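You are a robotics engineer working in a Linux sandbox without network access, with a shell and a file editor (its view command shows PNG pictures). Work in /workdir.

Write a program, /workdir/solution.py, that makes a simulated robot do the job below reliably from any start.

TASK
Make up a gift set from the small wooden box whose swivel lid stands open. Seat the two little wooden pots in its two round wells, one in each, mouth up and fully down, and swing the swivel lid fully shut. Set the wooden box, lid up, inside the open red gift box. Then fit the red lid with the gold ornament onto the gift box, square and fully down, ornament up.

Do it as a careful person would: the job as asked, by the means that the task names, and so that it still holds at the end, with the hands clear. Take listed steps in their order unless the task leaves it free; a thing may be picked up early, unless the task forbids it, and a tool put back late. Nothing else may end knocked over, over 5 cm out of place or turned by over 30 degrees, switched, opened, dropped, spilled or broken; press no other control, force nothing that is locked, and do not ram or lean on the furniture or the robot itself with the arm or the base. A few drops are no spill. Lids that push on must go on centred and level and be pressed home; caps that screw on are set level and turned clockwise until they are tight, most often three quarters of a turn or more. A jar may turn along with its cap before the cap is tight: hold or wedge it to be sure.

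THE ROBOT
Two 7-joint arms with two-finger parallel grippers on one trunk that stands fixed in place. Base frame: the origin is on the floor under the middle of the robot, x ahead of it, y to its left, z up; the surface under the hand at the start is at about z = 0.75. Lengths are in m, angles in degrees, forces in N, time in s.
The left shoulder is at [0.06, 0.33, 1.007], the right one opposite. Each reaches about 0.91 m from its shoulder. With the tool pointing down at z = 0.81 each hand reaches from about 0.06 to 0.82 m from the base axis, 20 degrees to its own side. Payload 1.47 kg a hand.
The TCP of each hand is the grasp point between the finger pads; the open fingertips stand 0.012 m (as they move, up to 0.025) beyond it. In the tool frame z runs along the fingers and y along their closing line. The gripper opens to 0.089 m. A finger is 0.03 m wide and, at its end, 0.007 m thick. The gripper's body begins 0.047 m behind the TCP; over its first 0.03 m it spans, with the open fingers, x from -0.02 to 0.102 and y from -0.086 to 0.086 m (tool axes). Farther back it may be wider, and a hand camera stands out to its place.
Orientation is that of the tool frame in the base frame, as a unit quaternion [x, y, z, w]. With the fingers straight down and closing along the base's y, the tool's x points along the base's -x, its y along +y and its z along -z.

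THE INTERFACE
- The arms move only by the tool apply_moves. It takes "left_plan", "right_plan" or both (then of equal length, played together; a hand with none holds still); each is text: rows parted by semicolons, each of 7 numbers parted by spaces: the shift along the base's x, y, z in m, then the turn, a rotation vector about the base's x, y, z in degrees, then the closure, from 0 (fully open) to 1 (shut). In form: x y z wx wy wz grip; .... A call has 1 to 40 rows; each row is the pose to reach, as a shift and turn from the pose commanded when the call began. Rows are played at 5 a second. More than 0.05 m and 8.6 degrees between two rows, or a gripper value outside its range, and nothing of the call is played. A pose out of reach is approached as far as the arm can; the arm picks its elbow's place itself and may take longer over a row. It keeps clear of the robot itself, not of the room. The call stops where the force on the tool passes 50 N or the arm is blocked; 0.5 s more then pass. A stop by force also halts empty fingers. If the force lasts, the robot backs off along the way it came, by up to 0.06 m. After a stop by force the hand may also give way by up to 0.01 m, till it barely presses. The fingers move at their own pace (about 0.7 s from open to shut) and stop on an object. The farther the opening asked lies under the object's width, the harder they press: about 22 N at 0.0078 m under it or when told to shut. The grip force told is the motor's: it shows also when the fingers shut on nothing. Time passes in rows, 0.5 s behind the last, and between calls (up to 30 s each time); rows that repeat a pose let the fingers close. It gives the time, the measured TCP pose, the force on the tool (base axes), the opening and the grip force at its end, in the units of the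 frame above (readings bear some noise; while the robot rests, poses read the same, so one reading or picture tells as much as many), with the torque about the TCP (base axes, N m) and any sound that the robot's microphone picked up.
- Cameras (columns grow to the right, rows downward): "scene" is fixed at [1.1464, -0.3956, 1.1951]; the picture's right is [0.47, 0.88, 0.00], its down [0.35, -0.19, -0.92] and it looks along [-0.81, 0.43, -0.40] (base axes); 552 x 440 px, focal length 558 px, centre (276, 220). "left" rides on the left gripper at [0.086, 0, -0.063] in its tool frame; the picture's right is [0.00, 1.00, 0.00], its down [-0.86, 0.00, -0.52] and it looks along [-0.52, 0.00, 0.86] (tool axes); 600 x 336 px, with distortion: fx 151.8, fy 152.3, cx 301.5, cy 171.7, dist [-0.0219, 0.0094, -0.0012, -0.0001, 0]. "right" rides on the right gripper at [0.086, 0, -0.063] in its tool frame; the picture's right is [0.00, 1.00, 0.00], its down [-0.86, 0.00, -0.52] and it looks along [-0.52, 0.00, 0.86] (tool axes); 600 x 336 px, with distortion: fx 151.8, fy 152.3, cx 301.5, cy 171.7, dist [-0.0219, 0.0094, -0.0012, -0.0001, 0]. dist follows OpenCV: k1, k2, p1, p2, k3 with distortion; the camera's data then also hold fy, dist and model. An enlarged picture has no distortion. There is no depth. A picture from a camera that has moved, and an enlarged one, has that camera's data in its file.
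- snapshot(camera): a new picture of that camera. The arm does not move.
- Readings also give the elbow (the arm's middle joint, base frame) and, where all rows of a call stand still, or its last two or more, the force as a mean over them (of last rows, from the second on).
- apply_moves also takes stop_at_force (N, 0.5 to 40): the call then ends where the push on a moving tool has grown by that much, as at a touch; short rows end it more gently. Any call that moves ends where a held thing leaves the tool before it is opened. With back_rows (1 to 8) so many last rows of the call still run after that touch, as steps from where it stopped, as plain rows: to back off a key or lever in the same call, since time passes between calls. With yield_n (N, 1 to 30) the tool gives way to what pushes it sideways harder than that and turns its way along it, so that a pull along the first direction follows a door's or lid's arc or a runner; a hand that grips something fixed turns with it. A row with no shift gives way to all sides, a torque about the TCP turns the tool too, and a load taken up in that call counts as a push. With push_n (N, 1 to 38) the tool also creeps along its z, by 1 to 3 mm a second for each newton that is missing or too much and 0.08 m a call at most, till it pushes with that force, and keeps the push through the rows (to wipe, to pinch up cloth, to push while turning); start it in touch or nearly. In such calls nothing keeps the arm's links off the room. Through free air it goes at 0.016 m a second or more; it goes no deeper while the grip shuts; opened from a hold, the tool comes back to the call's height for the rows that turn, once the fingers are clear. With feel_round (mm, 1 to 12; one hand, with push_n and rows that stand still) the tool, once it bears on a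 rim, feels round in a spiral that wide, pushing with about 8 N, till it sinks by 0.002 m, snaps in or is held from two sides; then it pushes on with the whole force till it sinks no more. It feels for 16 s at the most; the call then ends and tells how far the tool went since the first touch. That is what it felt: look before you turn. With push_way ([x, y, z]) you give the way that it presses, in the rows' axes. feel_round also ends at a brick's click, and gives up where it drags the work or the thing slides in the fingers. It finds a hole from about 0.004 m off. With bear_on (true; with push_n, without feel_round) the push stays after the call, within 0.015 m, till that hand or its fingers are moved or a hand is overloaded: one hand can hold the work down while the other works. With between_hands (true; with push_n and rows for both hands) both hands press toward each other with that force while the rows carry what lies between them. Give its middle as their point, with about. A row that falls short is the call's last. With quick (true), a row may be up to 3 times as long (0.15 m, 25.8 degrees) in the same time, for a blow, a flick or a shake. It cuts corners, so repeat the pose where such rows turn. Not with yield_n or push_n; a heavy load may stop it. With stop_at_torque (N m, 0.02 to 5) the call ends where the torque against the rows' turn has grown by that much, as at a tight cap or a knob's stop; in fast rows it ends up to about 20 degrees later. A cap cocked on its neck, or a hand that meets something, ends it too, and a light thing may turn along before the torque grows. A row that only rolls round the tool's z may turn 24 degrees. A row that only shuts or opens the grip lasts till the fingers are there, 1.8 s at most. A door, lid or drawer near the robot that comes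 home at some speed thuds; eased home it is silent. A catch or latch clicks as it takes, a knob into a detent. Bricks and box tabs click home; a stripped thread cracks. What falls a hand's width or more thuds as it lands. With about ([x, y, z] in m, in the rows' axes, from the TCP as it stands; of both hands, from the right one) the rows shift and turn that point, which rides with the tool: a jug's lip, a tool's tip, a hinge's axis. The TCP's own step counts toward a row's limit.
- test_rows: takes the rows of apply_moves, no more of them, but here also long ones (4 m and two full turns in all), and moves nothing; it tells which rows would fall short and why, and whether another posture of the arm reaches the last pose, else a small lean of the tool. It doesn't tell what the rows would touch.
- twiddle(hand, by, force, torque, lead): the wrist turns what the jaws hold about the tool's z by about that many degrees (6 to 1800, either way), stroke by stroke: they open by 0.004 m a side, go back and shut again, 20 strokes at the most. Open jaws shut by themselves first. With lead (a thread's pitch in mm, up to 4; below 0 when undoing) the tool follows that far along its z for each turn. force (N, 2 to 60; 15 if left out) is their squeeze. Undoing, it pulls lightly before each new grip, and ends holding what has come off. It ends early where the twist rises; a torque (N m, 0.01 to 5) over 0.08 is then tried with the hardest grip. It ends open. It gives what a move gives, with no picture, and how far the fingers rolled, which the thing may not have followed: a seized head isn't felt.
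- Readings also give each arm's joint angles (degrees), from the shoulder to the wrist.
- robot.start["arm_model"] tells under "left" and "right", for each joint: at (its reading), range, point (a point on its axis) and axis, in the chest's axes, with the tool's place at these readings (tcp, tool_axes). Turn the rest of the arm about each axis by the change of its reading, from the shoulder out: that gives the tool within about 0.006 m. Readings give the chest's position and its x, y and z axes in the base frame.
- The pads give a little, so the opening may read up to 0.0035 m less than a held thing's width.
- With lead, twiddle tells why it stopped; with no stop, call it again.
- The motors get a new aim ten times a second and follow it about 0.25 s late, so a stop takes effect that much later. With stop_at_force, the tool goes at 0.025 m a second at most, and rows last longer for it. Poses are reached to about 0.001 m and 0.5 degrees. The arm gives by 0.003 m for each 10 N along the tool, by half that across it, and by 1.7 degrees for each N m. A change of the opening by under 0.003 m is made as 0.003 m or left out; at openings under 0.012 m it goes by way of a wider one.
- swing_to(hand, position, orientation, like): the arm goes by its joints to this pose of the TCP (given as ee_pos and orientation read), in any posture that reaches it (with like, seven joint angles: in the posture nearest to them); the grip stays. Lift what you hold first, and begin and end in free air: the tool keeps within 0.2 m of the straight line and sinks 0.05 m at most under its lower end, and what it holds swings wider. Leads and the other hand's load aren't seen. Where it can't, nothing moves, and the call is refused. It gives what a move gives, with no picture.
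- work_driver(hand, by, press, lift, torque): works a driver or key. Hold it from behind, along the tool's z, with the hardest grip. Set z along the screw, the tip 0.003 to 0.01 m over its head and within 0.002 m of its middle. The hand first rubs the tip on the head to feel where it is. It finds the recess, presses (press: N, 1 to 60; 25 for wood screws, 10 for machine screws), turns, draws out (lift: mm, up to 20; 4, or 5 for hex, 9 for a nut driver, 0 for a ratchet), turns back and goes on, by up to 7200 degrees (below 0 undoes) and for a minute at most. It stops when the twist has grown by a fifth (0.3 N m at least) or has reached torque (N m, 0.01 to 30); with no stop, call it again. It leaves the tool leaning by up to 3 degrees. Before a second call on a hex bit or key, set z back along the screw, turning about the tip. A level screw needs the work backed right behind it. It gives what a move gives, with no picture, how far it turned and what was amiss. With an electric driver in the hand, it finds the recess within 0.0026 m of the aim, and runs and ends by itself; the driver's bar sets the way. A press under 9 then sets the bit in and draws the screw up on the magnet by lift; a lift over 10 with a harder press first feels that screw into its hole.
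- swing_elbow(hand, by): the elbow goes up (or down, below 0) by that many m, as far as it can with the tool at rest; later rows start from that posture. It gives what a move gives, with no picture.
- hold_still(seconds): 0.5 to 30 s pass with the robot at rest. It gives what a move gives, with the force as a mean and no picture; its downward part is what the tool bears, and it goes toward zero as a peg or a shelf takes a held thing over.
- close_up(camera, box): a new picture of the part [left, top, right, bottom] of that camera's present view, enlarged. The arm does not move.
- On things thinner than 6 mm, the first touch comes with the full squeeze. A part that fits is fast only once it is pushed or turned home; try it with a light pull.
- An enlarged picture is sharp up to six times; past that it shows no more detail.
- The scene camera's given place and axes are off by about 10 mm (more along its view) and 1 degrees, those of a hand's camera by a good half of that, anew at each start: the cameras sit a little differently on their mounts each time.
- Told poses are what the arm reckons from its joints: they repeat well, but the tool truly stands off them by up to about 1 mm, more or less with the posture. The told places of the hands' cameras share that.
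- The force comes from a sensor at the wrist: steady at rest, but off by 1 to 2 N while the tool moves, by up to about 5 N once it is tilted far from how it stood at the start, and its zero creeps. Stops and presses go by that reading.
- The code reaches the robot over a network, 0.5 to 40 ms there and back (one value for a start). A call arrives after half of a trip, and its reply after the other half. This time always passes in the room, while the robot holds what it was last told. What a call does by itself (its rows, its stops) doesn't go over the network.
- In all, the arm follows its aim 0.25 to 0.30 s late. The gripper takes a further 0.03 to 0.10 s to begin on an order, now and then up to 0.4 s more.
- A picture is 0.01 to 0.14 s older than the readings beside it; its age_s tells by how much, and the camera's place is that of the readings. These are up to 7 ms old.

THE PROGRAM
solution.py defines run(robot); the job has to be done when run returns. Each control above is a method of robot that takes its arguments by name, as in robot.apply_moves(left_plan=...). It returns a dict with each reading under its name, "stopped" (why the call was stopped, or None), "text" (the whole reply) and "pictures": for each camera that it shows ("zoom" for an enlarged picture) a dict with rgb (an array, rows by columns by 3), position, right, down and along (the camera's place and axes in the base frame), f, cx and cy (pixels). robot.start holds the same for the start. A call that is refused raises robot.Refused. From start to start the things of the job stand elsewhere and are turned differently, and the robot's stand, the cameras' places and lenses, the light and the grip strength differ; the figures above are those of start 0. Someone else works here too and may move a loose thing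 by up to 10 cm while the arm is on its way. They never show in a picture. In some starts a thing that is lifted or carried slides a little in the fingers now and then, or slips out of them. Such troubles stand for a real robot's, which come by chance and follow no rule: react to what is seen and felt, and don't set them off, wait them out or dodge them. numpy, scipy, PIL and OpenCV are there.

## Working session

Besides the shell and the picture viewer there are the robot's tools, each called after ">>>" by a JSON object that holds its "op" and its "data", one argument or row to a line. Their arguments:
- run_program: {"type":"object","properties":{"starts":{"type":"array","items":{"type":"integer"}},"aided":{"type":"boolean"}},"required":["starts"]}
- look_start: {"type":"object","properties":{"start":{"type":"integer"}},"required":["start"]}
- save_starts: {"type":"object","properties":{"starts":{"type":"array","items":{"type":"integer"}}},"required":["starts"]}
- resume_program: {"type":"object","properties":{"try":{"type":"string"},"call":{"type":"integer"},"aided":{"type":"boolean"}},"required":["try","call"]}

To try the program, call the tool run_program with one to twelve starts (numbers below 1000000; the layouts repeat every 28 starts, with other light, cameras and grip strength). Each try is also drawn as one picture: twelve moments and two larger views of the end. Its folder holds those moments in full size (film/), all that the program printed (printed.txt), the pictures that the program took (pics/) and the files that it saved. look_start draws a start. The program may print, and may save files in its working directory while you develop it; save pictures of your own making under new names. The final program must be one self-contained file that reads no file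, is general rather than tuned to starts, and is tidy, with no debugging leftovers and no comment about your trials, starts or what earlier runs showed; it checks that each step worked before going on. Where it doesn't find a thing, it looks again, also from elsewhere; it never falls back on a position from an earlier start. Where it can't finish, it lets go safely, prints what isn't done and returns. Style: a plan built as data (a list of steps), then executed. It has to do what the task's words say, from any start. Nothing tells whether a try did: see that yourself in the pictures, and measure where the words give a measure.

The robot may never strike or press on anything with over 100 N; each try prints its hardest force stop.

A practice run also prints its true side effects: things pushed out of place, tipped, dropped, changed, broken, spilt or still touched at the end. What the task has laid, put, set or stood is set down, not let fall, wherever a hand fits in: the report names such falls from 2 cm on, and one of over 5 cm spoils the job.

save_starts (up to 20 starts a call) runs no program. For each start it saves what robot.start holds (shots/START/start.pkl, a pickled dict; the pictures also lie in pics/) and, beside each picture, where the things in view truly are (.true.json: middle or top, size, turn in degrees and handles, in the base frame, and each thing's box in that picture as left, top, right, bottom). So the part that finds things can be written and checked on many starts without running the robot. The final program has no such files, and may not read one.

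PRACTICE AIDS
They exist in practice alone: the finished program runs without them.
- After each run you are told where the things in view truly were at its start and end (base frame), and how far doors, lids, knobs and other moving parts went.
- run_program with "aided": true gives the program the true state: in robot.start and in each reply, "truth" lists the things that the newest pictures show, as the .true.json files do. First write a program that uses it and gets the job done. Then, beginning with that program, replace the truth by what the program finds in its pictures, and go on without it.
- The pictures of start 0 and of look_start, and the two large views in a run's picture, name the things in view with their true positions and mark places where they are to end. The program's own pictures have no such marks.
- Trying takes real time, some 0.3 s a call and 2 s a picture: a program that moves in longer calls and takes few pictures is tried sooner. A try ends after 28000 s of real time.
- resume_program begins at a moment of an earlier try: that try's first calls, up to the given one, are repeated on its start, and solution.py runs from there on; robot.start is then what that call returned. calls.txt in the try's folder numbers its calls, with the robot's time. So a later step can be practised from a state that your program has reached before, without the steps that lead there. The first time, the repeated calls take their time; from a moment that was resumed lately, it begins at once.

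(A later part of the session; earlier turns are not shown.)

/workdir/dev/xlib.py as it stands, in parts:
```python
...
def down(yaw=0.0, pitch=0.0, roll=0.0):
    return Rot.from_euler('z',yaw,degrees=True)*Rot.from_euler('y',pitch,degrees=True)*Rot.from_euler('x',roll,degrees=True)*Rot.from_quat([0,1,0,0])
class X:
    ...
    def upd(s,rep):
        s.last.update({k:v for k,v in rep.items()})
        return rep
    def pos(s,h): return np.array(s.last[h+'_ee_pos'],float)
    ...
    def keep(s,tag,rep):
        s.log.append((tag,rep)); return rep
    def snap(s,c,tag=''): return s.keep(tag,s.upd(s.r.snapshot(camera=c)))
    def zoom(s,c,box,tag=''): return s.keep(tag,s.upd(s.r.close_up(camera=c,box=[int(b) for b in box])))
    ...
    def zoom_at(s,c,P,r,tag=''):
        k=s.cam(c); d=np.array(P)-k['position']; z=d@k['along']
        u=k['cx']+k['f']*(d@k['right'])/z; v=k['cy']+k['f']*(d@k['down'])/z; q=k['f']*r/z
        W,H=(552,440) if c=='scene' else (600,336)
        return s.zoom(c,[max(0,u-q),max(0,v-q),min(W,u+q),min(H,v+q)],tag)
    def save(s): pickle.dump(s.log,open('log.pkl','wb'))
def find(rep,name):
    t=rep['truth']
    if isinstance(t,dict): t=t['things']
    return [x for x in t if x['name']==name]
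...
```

```bash
cd /workdir; cat dev/xlib.py > solution.py; cat >> solution.py <<'E'
SH={'left':np.array([0.06,0.33]),'right':np.array([0.06,-0.33])}; SG={'left':1,'right':-1}
def psi(h,p): d=np.array(p[:2])-SH[h]; return np.degrees(np.arctan2(d[1],d[0]))
def within(h,p,r=0.66):
    d=np.array(p[:2])-SH[h]; n=np.linalg.norm(d); return [*(SH[h]+d*min(1,r/n)),p[2]]
def run(robot):
    x=X(robot); x.keep('start',robot.start)
    def swing(h,p,rel):
        p=within(h,p); a=psi(h,p); yaw=a+SG[h]*rel
        r=x.upd(robot.swing_to(hand=h,position=[float(v) for v in p],orientation=list(down(yaw).as_quat()),like=[-SG[h]*a,15,0,100,0,60,rel-180])); x.keep('move',r)
    T=robot.start
    B=np.array([b for b in find(T,'red gift box') if 'centre' in b][0]['centre']); L=np.array(find(T,'red gift box lid')[0]['centre'])
    try:
        for h,p,yaw in (('left',[0.67,-0.02,0.87],90),('left',[0.67,-0.04,0.87],90),('right',[0.65,0.06,0.85],-90),('right',[0.66,0.07,0.85],-90)):
            print(h,p,robot.test_rows(**{h+'_plan':'%f %f %f 0 0 %f 0'%(*(np.array(p)-x.pos(h)),yaw)})['text'][:90]) if abs(B[0]-0.62)+abs(B[1]+0.02)<0.01 else None
        swing('left',[0.42,0.33,1.0],30); x.snap('left','survey')
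        swing('left',[0.33,0.55,1.0],30)
        for h in ('right','left'):
            s=SG[h]
            for off,z,rel in (((-0.03,0),0.90,25),((0,0.05*s),0.95,85),((-0.07,0.0),0.92,145),((-0.03,0.07*s),0.94,200),((0.02,-0.04*s),0.93,60)):
                swing(h,[*(B[:2]+off),z],rel); x.zoom_at(h,B,0.125,'cal_'+h)
            if h=='right':
                for y in (0.05,-0.2,-0.42):
                    swing(h,[0.56,y,0.96],20); x.snap(h,'survey'); x.zoom(h,[100,20,500,244],'surveyz')
                for t in find(T,'wooden pot'):
                    swing(h,[*t['centre'][:2],0.90],40); swing(h,[*t['centre'][:2],0.84],40); x.zoom_at(h,t['centre'],0.045,'pot')
                t=find(T,'filled wooden box')[0]
                swing(h,[*t['centre'][:2],0.86],60); x.zoom_at(h,t['centre'],0.11,'box'); x.snap(h,'near')
                swing(h,[*t['centre'][:2],0.95],60)
                swing(h,[0.33,-0.55,1.0],30)
            else:
                swing(h,[*L[:2],0.93],60); swing(h,[*L[:2],0.87],60); x.zoom_at(h,L,0.125,'lid')
    finally:
        x.save()
E
```

```text
(no output)
```

>>> {"op": "run_program", "data": {
  "starts": [0,1,4,6,9,13,19,26],
  "aided": true
}}

```text
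start 0: the program ran to its end; ended at 46 s after 50 calls; force stops 0; side effects: none; picture: runs/010_start0/film.png
truly, at the start (base frame, m): wooden pot middle [0.471, -0.08, 0.758], turned 67.0 degrees; pin end well top [0.557, -0.254, 0.752], turned 66.0 degrees; wooden pot middle [0.593, -0.143, 0.758], turned 8.0 degrees; free end well top [0.575, -0.212, 0.752], turned 66.0 degrees; swivel lid middle [0.523, -0.306, 0.78], turned to 120.0 degrees (shut 0.0, open 135.0); filled wooden box middle [0.566, -0.233, 0.763], turned 66.0 degrees; red gift box top [0.62, -0.02, 0.753], turned 90.0 degrees; red gift box lid middle [0.651, 0.239, 0.777], turned 45.0 degrees; red gift box middle [0.62, -0.02, 0.77], turned 90.0 degrees; wrapped parcel middle [0.813, 0.092, 0.801], turned 89.0 degrees; wrapped parcel middle [0.81, -0.015, 0.801], turned 91.0 degrees; wrapped parcel middle [0.811, 0.09, 0.767], turned 89.0 degrees; wrapped parcel middle [0.806, -0.131, 0.834], turned 92.0 degrees; wrapped parcel middle [0.81, -0.017, 0.767], turned 90.0 degrees; wrapped parcel middle [0.806, -0.13, 0.801], turned 92.0 degrees
truly, at the end (base frame, m): wooden pot middle [0.471, -0.08, 0.758], turned 67.0 degrees; pin end well top [0.557, -0.254, 0.752], turned 66.0 degrees; wooden pot middle [0.593, -0.143, 0.758], turned 8.0 degrees; free end well top [0.575, -0.212, 0.752], turned 66.0 degrees; swivel lid middle [0.523, -0.306, 0.78], turned to 120.0 degrees (shut 0.0, open 135.0); filled wooden box middle [0.566, -0.233, 0.763], turned 66.0 degrees; red gift box top [0.62, -0.02, 0.753], turned 90.0 degrees; red gift box lid middle [0.651, 0.239, 0.777], turned 45.0 degrees; wrapped parcel middle [0.813, 0.092, 0.801], turned 89.0 degrees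; wrapped parcel middle [0.811, 0.09, 0.767], turned 89.0 degrees; wrapped parcel middle [0.867, 0.086, 0.801], turned 89.0 degrees; red gift box middle [0.62, -0.02, 0.77], turned 90.0 degrees; wrapped parcel middle [0.87, 0.085, 0.767], turned 90.0 degrees; ribbon reel middle [0.812, 0.47, 0.774], turned 170.0 degrees; wrapped parcel middle [0.81, -0.015, 0.801], turned 91.0 degrees; wrapped parcel middle [0.81, -0.017, 0.767], turned 90.0 degrees
truly, parts that move: swivel lid turns from 0 (shut) to 135 (open) degrees: 120 at the start, 120 to 120 on the way, 120 at the end; swivel lid turns from 0 (shut) to 135 (open) degrees: 120 at the start, 120 to 120 on the way, 120 at the end; swivel lid turns from 0 (shut) to 135 (open) degrees: 0 at the start, 0 to 0 on the way, 0 at the end
left [0.67, -0.02, 0.87] every row is in reach
left [0.67, -0.04, 0.87] every row is in reach
right [0.65, 0.06, 0.85] every row is in reach
right [0.66, 0.07, 0.85] right hand would fall short: row 1 (row 1: the arm is stretched; short by 0.007 m and 1.0

start 1: the program ran to its end; ended at 50 s after 46 calls; force stops 0; side effects: none; picture: runs/010_start1/film.png
truly, at the start (base frame, m): wooden pot middle [0.512, -0.313, 0.758], turned -160.0 degrees; pin end well top [0.49, -0.234, 0.752], turned 149.0 degrees; wooden pot middle [0.592, -0.335, 0.758], turned -48.0 degrees; free end well top [0.451, -0.21, 0.752], turned 149.0 degrees; swivel lid middle [0.537, -0.274, 0.78], turned to 120.0 degrees (shut 0.0, open 135.0); filled wooden box middle [0.47, -0.222, 0.763], turned 149.0 degrees; red gift box top [0.62, 0.03, 0.753], turned 90.0 degrees; red gift box lid middle [0.547, 0.37, 0.777], turned -122.0 degrees; red gift box middle [0.62, 0.03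, 0.77], turned 90.0 degrees; cut sheet of wrapping foil middle [0.53, -0.75, 0.75], its own corners [[0.624, -0.825, 0.751], [0.616, -0.665, 0.751], [0.436, -0.675, 0.75], [0.445, -0.834, 0.75]], 100% lying open; wrapped parcel middle [0.816, -0.287, 0.868], turned 93.0 degrees; wrapped parcel middle [0.815, -0.288, 0.834], turned 93.0 degrees
truly, at the end (base frame, m): wooden pot middle [0.512, -0.313, 0.758], turned -160.0 degrees; pin end well top [0.49, -0.234, 0.752], turned 149.0 degrees; wooden pot middle [0.592, -0.335, 0.758], turned -48.0 degrees; swivel lid middle [0.537, -0.274, 0.78], turned to 120.0 degrees (shut 0.0, open 135.0); filled wooden box middle [0.47, -0.222, 0.763], turned 149.0 degrees; red gift box top [0.62, 0.03, 0.753], turned 90.0 degrees; red gift box lid middle [0.547, 0.37, 0.777], turned -122.0 degrees; ribbon reel middle [0.812, 0.52, 0.774], turned 170.0 degrees; wrapped parcel middle [0.813, 0.142, 0.801], turned 89.0 degrees; red gift box middle [0.62, 0.03, 0.77], turned 90.0 degrees; wrapped parcel middle [0.811, 0.14, 0.767], turned 89.0 degrees; ribbon reel middle [0.807, 0.612, 0.774], turned -170.0 degrees; cut sheet of wrapping foil middle [0.53, -0.75, 0.75], its own corners [[0.624, -0.825, 0.751], [0.616, -0.665, 0.751], [0.436, -0.675, 0.75], [0.445, -0.834, 0.75]], 100% lying open; wrapped parcel middle [0.867, 0.136, 0.801], turned 89.0 degrees; ribbon reel middle [0.917, 0.521, 0.774], turned 130.0 degrees; wrapped parcel middle [0.87, 0.135, 0.767], turned 90.0 degrees
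truly, parts that move: swivel lid turns from 0 (shut) to 135 (open) degrees: 120 at the start, 120 to 120 on the way, 120 at the end; swivel lid turns from 0 (shut) to 135 (open) degrees: 120 at the start, 120 to 120 on the way, 120 at the end; swivel lid turns from 0 (shut) to 135 (open) degrees: 0 at the start, 0 to 0 on the way, 0 at the end

start 4: the program ran to its end; ended at 53 s after 46 calls; force stops 0; side effects: none; picture: runs/010_start4/film.png
truly, at the start (base frame, m): wooden pot middle [0.591, -0.366, 0.758], turned 20.0 degrees; pin end well top [0.631, -0.176, 0.752], turned -96.0 degrees; wooden pot middle [0.454, -0.099, 0.758], turned 176.0 degrees; free end well top [0.627, -0.221, 0.752], turned -96.0 degrees; swivel lid middle [0.648, -0.116, 0.78], turned to 120.0 degrees (shut 0.0, open 135.0); filled wooden box middle [0.629, -0.199, 0.763], turned -96.0 degrees; red gift box top [0.57, 0.03, 0.753], turned 90.0 degrees; red gift box lid middle [0.537, 0.375, 0.777], turned -112.0 degrees; red gift box middle [0.57, 0.03, 0.77], turned 90.0 degrees; wrapped parcel middle [0.763, 0.142, 0.801], turned 89.0 degrees; wrapped parcel middle [0.766, -0.287, 0.868], turned 93.0 degrees; wrapped parcel middle [0.76, 0.035, 0.801], turned 91.0 degrees; wrapped parcel middle [0.765, -0.288, 0.834], turned 93.0 degrees; wrapped parcel middle [0.761, 0.14, 0.767], turned 89.0 degrees; wrapped parcel middle [0.763, -0.288, 0.801], turned 92.0 degrees; wrapped parcel middle [0.76, 0.033, 0.767], turned 90.0 degrees
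truly, at the end (base frame, m): wooden pot middle [0.591, -0.366, 0.758], turned 20.0 degrees; pin end well top [0.631, -0.176, 0.752], turned -96.0 degrees; wooden pot middle [0.454, -0.099, 0.758], turned 176.0 degrees; free end well top [0.627, -0.221, 0.752], turned -96.0 degrees; swivel lid middle [0.648, -0.116, 0.78], turned to 120.0 degrees (shut 0.0, open 135.0); filled wooden box middle [0.629, -0.199, 0.763], turned -96.0 degrees; red gift box top [0.57, 0.03, 0.753], turned 90.0 degrees; red gift box lid middle [0.537, 0.375, 0.777], turned -112.0 degrees; ribbon reel middle [0.762, 0.52, 0.774], turned 170.0 degrees; ball of spoilt foil middle [0.818, 0.464, 0.911], turned 137.0 degrees; offcut of foil middle [0.817, 0.515, 0.93], its own corners [[0.845, 0.48, 0.92], [0.829, 0.558, 0.923], [0.788, 0.549, 0.939], [0.803, 0.471, 0.934]], 100% lying open; wrapped parcel middle [0.763, 0.142, 0.801], turned 89.0 degrees; ribbon reel middle [0.757, 0.612, 0.774], turned -170.0 degrees; wrapped parcel middle [0.761, 0.14, 0.767], turned 89.0 degrees; offcut of foil middle [0.806, 0.59, 0.929], its own corners [[0.838, 0.559, 0.924], [0.828, 0.626, 0.931], [0.775, 0.622, 0.935], [0.785, 0.555, 0.934]], 100% lying open; cut sheet of wrapping foil middle [0.48, -0.75, 0.75], its own corners [[0.574, -0.825, 0.751], [0.566, -0.665, 0.751], [0.386, -0.675, 0.75], [0.395, -0.834, 0.75]], 100% lying open
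truly, parts that move: swivel lid turns from 0 (shut) to 135 (open) degrees: 120 at the start, 120 to 120 on the way, 120 at the end; swivel lid turns from 0 (shut) to 135 (open) degrees: 120 at the start, 120 to 120 on the way, 120 at the end; swivel lid turns from 0 (shut) to 135 (open) degrees: 0 at the start, 0 to 0 on the way, 0 at the end; swivel lid turns from 0 (shut) to 135 (open) degrees: 0 at the start, 0 to 0 on the way, 0 at the end

start 6: the program ran to its end; ended at 47 s after 46 calls; force stops 0; side effects: none; picture: runs/010_start6/film.png
truly, at the start (base frame, m): wooden pot middle [0.538, -0.164, 0.758], turned 0.0 degrees; pin end well top [0.673, -0.187, 0.752], turned 133.0 degrees; wooden pot middle [0.611, -0.322, 0.758], turned 13.0 degrees; free end well top [0.642, -0.153, 0.752], turned 133.0 degrees; swivel lid middle [0.707, -0.238, 0.78], turned to 120.0 degrees (shut 0.0, open 135.0); filled wooden box middle [0.657, -0.17, 0.763], turned 133.0 degrees; red gift box top [0.67, 0.08, 0.753], turned 90.0 degrees; red gift box lid middle [0.56, 0.307, 0.777], turned 161.0 degrees; red gift box middle [0.67, 0.08, 0.77], turned 90.0 degrees; wrapped parcel middle [0.866, -0.237, 0.868], turned 93.0 degrees; wrapped parcel middle [0.865, -0.238, 0.834], turned 93.0 degrees; wrapped parcel middle [0.86, 0.085, 0.801], turned 91.0 degrees; wrapped parcel middle [0.856, -0.031, 0.834], turned 92.0 degrees
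truly, at the end (base frame, m): wooden pot middle [0.538, -0.164, 0.758], turned 0.0 degrees; pin end well top [0.673, -0.187, 0.752], turned 133.0 degrees; wooden pot middle [0.611, -0.322, 0.758], turned 13.0 degrees; free end well top [0.642, -0.153, 0.752], turned 133.0 degrees; swivel lid middle [0.707, -0.238, 0.78], turned to 120.0 degrees (shut 0.0, open 135.0); filled wooden box middle [0.657, -0.17, 0.763], turned 133.0 degrees; red gift box top [0.67, 0.08, 0.753], turned 90.0 degrees; red gift box lid middle [0.56, 0.307, 0.777], turned 161.0 degrees; red gift box middle [0.67, 0.08, 0.77], turned 90.0 degrees; wrapped parcel middle [0.863, 0.192, 0.801], turned 89.0 degrees; wrapped parcel middle [0.861, 0.19, 0.767], turned 89.0 degrees; wrapped parcel middle [0.86, 0.085, 0.801], turned 91.0 degrees; cut sheet of wrapping foil middle [0.58, -0.7, 0.75], its own corners [[0.674, -0.775, 0.751], [0.666, -0.615, 0.751], [0.486, -0.625, 0.75], [0.495, -0.784, 0.75]], 100% lying open; wrapped parcel middle [0.917, 0.186, 0.801], turned 89.0 degrees; wrapped parcel middle [0.86, 0.083, 0.767], turned 90.0 degrees; ribbon reel middle [0.862, 0.57, 0.774], turned 170.0 degrees
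truly, parts that move: swivel lid turns from 0 (shut) to 135 (open) degrees: 120 at the start, 120 to 120 on the way, 120 at the end; swivel lid turns from 0 (shut) to 135 (open) degrees: 120 at the start, 120 to 120 on the way, 120 at the end; swivel lid turns from 0 (shut) to 135 (open) degrees: 0 at the start, 0 to 0 on the way, 0 at the end

start 9: the program ran to its end; ended at 53 s after 46 calls; force stops 0; side effects: none; picture: runs/010_start9/film.png
truly, at the start (base frame, m): wooden pot middle [0.565, -0.041, 0.758], turned -22.0 degrees; pin end well top [0.692, -0.3, 0.752], turned -109.0 degrees; wooden pot middle [0.49, -0.275, 0.758], turned -10.0 degrees; free end well top [0.678, -0.343, 0.752], turned -109.0 degrees; swivel lid middle [0.721, -0.245, 0.78], turned to 120.0 degrees (shut 0.0, open 135.0); filled wooden box middle [0.685, -0.322, 0.763], turned -109.0 degrees; red gift box top [0.67, 0.08, 0.753], turned 90.0 degrees; red gift box lid middle [0.574, 0.348, 0.777], turned 175.0 degrees; cut sheet of wrapping foil middle [0.58, -0.7, 0.75], its own corners [[0.674, -0.775, 0.751], [0.666, -0.615, 0.751], [0.486, -0.625, 0.75], [0.495, -0.784, 0.75]], 100% lying open; red gift box middle [0.67, 0.08, 0.77], turned 90.0 degrees
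truly, at the end (base frame, m): wooden pot middle [0.565, -0.041, 0.758], turned -22.0 degrees; pin end well top [0.692, -0.3, 0.752], turned -109.0 degrees; wooden pot middle [0.49, -0.275, 0.758], turned -10.0 degrees; free end well top [0.678, -0.343, 0.752], turned -109.0 degrees; swivel lid middle [0.721, -0.245, 0.78], turned to 120.0 degrees (shut 0.0, open 135.0); filled wooden box middle [0.685, -0.322, 0.763], turned -109.0 degrees; red gift box top [0.67, 0.08, 0.753], turned 90.0 degrees; red gift box lid middle [0.574, 0.348, 0.777], turned 175.0 degrees; red gift box middle [0.67, 0.08, 0.77], turned 90.0 degrees; wrapped parcel middle [0.863, 0.192, 0.801], turned 89.0 degrees; wrapped parcel middle [0.861, 0.19, 0.767], turned 89.0 degrees; ribbon reel middle [0.862, 0.57, 0.774], turned 170.0 degrees; cut sheet of wrapping foil middle [0.58, -0.7, 0.75], its own corners [[0.674, -0.775, 0.751], [0.666, -0.615, 0.751], [0.486, -0.625, 0.75], [0.495, -0.784, 0.75]], 100% lying open; wrapped parcel middle [0.917, 0.186, 0.801], turned 89.0 degrees; wrapped parcel middle [0.86, 0.085, 0.801], turned 91.0 degrees; wrapped parcel middle [0.86, 0.083, 0.767], turned 90.0 degrees
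truly, parts that move: swivel lid turns from 0 (shut) to 135 (open) degrees: 120 at the start, 120 to 120 on the way, 120 at the end; swivel lid turns from 0 (shut) to 135 (open) degrees: 120 at the start, 120 to 120 on the way, 120 at the end; swivel lid turns from 0 (shut) to 135 (open) degrees: 0 at the start, 0 to 0 on the way, 0 at the end; swivel lid turns from 0 (shut) to 135 (open) degrees: -0 at the start, -0 to -0 on the way, -0 at the end

start 13: the program ran to its end; ended at 49 s after 46 calls; force stops 0; side effects: none; picture: runs/010_start13/film.png
truly, at the start (base frame, m): wooden pot middle [0.552, -0.395, 0.758], turned 123.0 degrees; pin end well top [0.583, -0.334, 0.752], turned 2.0 degrees; wooden pot middle [0.486, -0.332, 0.758], turned -29.0 degrees; free end well top [0.629, -0.332, 0.752], turned 2.0 degrees; swivel lid middle [0.522, -0.325, 0.78], turned to 120.0 degrees (shut 0.0, open 135.0); filled wooden box middle [0.606, -0.333, 0.763], turned 2.0 degrees; red gift box top [0.57, -0.02, 0.753], turned 90.0 degrees; red gift box lid middle [0.541, 0.245, 0.777], turned 127.0 degrees; red gift box middle [0.57, -0.02, 0.77], turned 90.0 degrees; wrapped parcel middle [0.766, -0.338, 0.868], turned 93.0 degrees; wrapped parcel middle [0.756, -0.131, 0.834], turned 92.0 degrees; wrapped parcel middle [0.76, -0.016, 0.801], turned 90.0 degrees; wrapped parcel middle [0.765, -0.338, 0.834], turned 93.0 degrees; wrapped parcel middle [0.755, -0.13, 0.801], turned 92.0 degrees; wrapped parcel middle [0.76, -0.017, 0.767], turned 90.0 degrees; wrapped parcel middle [0.763, 0.092, 0.801], turned 89.0 degrees
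truly, at the end (base frame, m): wooden pot middle [0.552, -0.395, 0.758], turned 123.0 degrees; pin end well top [0.583, -0.334, 0.752], turned 2.0 degrees; wooden pot middle [0.486, -0.332, 0.758], turned -29.0 degrees; free end well top [0.629, -0.332, 0.752], turned 2.0 degrees; swivel lid middle [0.522, -0.325, 0.78], turned to 120.0 degrees (shut 0.0, open 135.0); filled wooden box middle [0.606, -0.333, 0.763], turned 2.0 degrees; red gift box top [0.57, -0.02, 0.753], turned 90.0 degrees; red gift box lid middle [0.541, 0.245, 0.777], turned 127.0 degrees; wrapped parcel middle [0.763, 0.092, 0.801], turned 89.0 degrees; red gift box middle [0.57, -0.02, 0.77], turned 90.0 degrees; wrapped parcel middle [0.762, 0.09, 0.767], turned 89.0 degrees; wrapped parcel middle [0.817, 0.086, 0.801], turned 89.0 degrees; ball of spoilt foil middle [0.818, 0.414, 0.911], turned 137.0 degrees; ribbon reel middle [0.762, 0.47, 0.774], turned 170.0 degrees; wrapped parcel middle [0.82, 0.085, 0.767], turned 90.0 degrees; wrapped parcel middle [0.76, -0.016, 0.801], turned 90.0 degrees
truly, parts that move: swivel lid turns from 0 (shut) to 135 (open) degrees: 120 at the start, 120 to 120 on the way, 120 at the end; swivel lid turns from 0 (shut) to 135 (open) degrees: 120 at the start, 120 to 120 on the way, 120 at the end; swivel lid turns from 0 (shut) to 135 (open) degrees: 0 at the start, 0 to 0 on the way, 0 at the end

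start 19: the program ran to its end; ended at 48 s after 46 calls; force stops 0; side effects: none; picture: runs/010_start19/film.png
truly, at the start (base frame, m): wooden pot middle [0.416, -0.016, 0.758], turned -41.0 degrees; pin end well top [0.4, -0.122, 0.752], turned -56.0 degrees; wooden pot middle [0.617, -0.217, 0.758], turned 61.0 degrees; free end well top [0.426, -0.16, 0.752], turned -56.0 degrees; swivel lid middle [0.375, -0.066, 0.78], turned to 120.0 degrees (shut 0.0, open 135.0); filled wooden box middle [0.413, -0.141, 0.763], turned -56.0 degrees; red gift box top [0.57, 0.08, 0.753], turned 90.0 degrees; red gift box lid middle [0.477, 0.36, 0.777], turned 16.0 degrees; red gift box middle [0.57, 0.08, 0.77], turned 90.0 degrees; wrapped parcel middle [0.766, -0.237, 0.868], turned 93.0 degrees; wrapped parcel middle [0.759, -0.134, 0.834], turned 92.0 degrees; wrapped parcel middle [0.765, -0.238, 0.834], turned 93.0 degrees; wrapped parcel middle [0.759, -0.133, 0.801], turned 91.0 degrees; wrapped parcel middle [0.763, -0.238, 0.801], turned 92.0 degrees; wrapped parcel middle [0.756, -0.031, 0.834], turned 92.0 degrees; wrapped parcel middle [0.757, -0.133, 0.767], turned 92.0 degrees
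truly, at the end (base frame, m): wooden pot middle [0.416, -0.016, 0.758], turned -41.0 degrees; pin end well top [0.4, -0.122, 0.752], turned -56.0 degrees; wooden pot middle [0.617, -0.217, 0.758], turned 61.0 degrees; free end well top [0.426, -0.16, 0.752], turned -56.0 degrees; swivel lid middle [0.375, -0.066, 0.78], turned to 120.0 degrees (shut 0.0, open 135.0); filled wooden box middle [0.413, -0.141, 0.763], turned -56.0 degrees; red gift box top [0.57, 0.08, 0.753], turned 90.0 degrees; red gift box lid middle [0.477, 0.36, 0.777], turned 16.0 degrees; red gift box middle [0.57, 0.08, 0.77], turned 90.0 degrees; cut sheet of wrapping foil middle [0.48, -0.7, 0.75], its own corners [[0.574, -0.775, 0.751], [0.566, -0.615, 0.751], [0.386, -0.625, 0.75], [0.395, -0.784, 0.75]], 100% lying open; wrapped parcel middle [0.763, 0.192, 0.801], turned 89.0 degrees; wrapped parcel middle [0.761, 0.19, 0.767], turned 89.0 degrees; ribbon reel middle [0.762, 0.57, 0.774], turned 170.0 degrees; wrapped parcel middle [0.817, 0.186, 0.801], turned 89.0 degrees; wrapped parcel middle [0.82, 0.185, 0.767], turned 90.0 degrees; wrapped parcel middle [0.76, 0.085, 0.801], turned 91.0 degrees
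truly, parts that move: swivel lid turns from 0 (shut) to 135 (open) degrees: 120 at the start, 120 to 120 on the way, 120 at the end; swivel lid turns from 0 (shut) to 135 (open) degrees: 120 at the start, 120 to 120 on the way, 120 at the end; swivel lid turns from 0 (shut) to 135 (open) degrees: 0 at the start, 0 to 0 on the way, 0 at the end; swivel lid turns from 0 (shut) to 135 (open) degrees: -0 at the start, -0 to -0 on the way, -0 at the end

start 26: the program ran to its end; ended at 50 s after 46 calls; force stops 0; side effects: none; picture: runs/010_start26/film.png
truly, at the start (base frame, m): wooden pot middle [0.722, -0.414, 0.758], turned 106.0 degrees; pin end well top [0.576, -0.336, 0.752], turned 43.0 degrees; wooden pot middle [0.537, -0.008, 0.758], turned 124.0 degrees; free end well top [0.61, -0.305, 0.752], turned 43.0 degrees; swivel lid middle [0.525, -0.37, 0.78], turned to 120.0 degrees (shut 0.0, open 135.0); filled wooden box middle [0.593, -0.321, 0.763], turned 43.0 degrees; red gift box top [0.67, 0.03, 0.753], turned 90.0 degrees; red gift box lid middle [0.612, 0.326, 0.777], turned 112.0 degrees; red gift box middle [0.67, 0.03, 0.77], turned 90.0 degrees; wrapped parcel middle [0.86, 0.035, 0.801], turned 91.0 degrees
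truly, at the end (base frame, m): wooden pot middle [0.722, -0.414, 0.758], turned 106.0 degrees; pin end well top [0.576, -0.336, 0.752], turned 43.0 degrees; wooden pot middle [0.537, -0.008, 0.758], turned 124.0 degrees; free end well top [0.61, -0.305, 0.752], turned 43.0 degrees; swivel lid middle [0.525, -0.37, 0.78], turned to 120.0 degrees (shut 0.0, open 135.0); filled wooden box middle [0.593, -0.321, 0.763], turned 43.0 degrees; red gift box top [0.67, 0.03, 0.753], turned 90.0 degrees; red gift box lid middle [0.612, 0.326, 0.777], turned 112.0 degrees; wrapped parcel middle [0.863, 0.142, 0.801], turned 89.0 degrees; red gift box middle [0.67, 0.03, 0.77], turned 90.0 degrees; wrapped parcel middle [0.861, 0.14, 0.767], turned 89.0 degrees; ribbon reel middle [0.862, 0.52, 0.774], turned 170.0 degrees; offcut of foil middle [0.917, 0.515, 0.93], its own corners [[0.945, 0.48, 0.92], [0.929, 0.558, 0.923], [0.888, 0.549, 0.939], [0.903, 0.471, 0.934]], 100% lying open; wrapped parcel middle [0.917, 0.136, 0.801], turned 89.0 degrees; ribbon reel middle [0.857, 0.612, 0.774], turned -170.0 degrees; wrapped parcel middle [0.86, 0.035, 0.801], turned 91.0 degrees
truly, parts that move: swivel lid turns from 0 (shut) to 135 (open) degrees: 120 at the start, 120 to 120 on the way, 120 at the end; swivel lid turns from 0 (shut) to 135 (open) degrees: 120 at the start, 120 to 120 on the way, 120 at the end; swivel lid turns from 0 (shut) to 135 (open) degrees: 0 at the start, 0 to 0 on the way, 0 at the end; swivel lid turns from 0 (shut) to 135 (open) degrees: 0 at the start, 0 to 0 on the way, 0 at the end
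```

```bash
cd /workdir; ls runs; df -h . | tail -1
```

```text
003_start0
004_start0
005_start0
006_start0
007_start0
008_start0
009_start0
010_start0
010_start1
010_start13
010_start19
010_start26
010_start4
010_start6
010_start9
/dev/vda        252G  1.8G   80G   3% /
```

```bash
cd /workdir; cat > dev/t1.py <<'E'
import pickle,numpy as np,cv2,glob
def proj(p,P):
    d=P-p['position']; z=d@p['along']; x=d@p['right']/z; y=d@p['down']/z
    if 'dist' in p:
        k1,k2,p1,p2,k3=p['dist']; r=x*x+y*y; s=1+r*(k1+r*(k2+r*k3))
        x,y=x*s+2*p1*x*y+p2*(r+2*x*x),y*s+p1*(r+2*y*y)+2*p2*x*y
    return p['cx']+p['f']*x-0.5,p['cy']+p.get('fy',p['f'])*y-0.5
rows=[]
for s in [0,1,4,6,9,13,19,26]:
    L=pickle.load(open(f'runs/010_start{s}/log.pkl','rb'))
    p=[r['pictures']['right'] for t,r in L if t=='survey' and 'right' in r['pictures']][1]
    X,Y=np.meshgrid(np.arange(0.32,0.9,0.002),np.arange(-0.7,0.3,0.002),indexing='ij')
    u,v=proj(p,np.stack([X,Y,0*X+0.76],-1))
    o=cv2.remap(p['rgb'],u.astype('f4'),v.astype('f4'),cv2.INTER_LINEAR)
    rows.append(o)
    print(s,np.median(o[75:170,100:330].reshape(-1,3),0))
cv2.imwrite('dev/m.png',np.vstack([np.hstack(rows[i:i+3]+[0*rows[0]]*(3-len(rows[i:i+3]))) for i in (0,3,6)])[...,::-1])
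E
python3 dev/t1.py
```

```text
0 [106.  96.  82.]
1 [102. 100.  91.]
4 [118. 102.  85.]
6 [145. 138. 116.]
9 [111. 110. 104.]
13 [112. 100.  83.]
19 [169. 153. 130.]
26 [120. 105.  87.]
```

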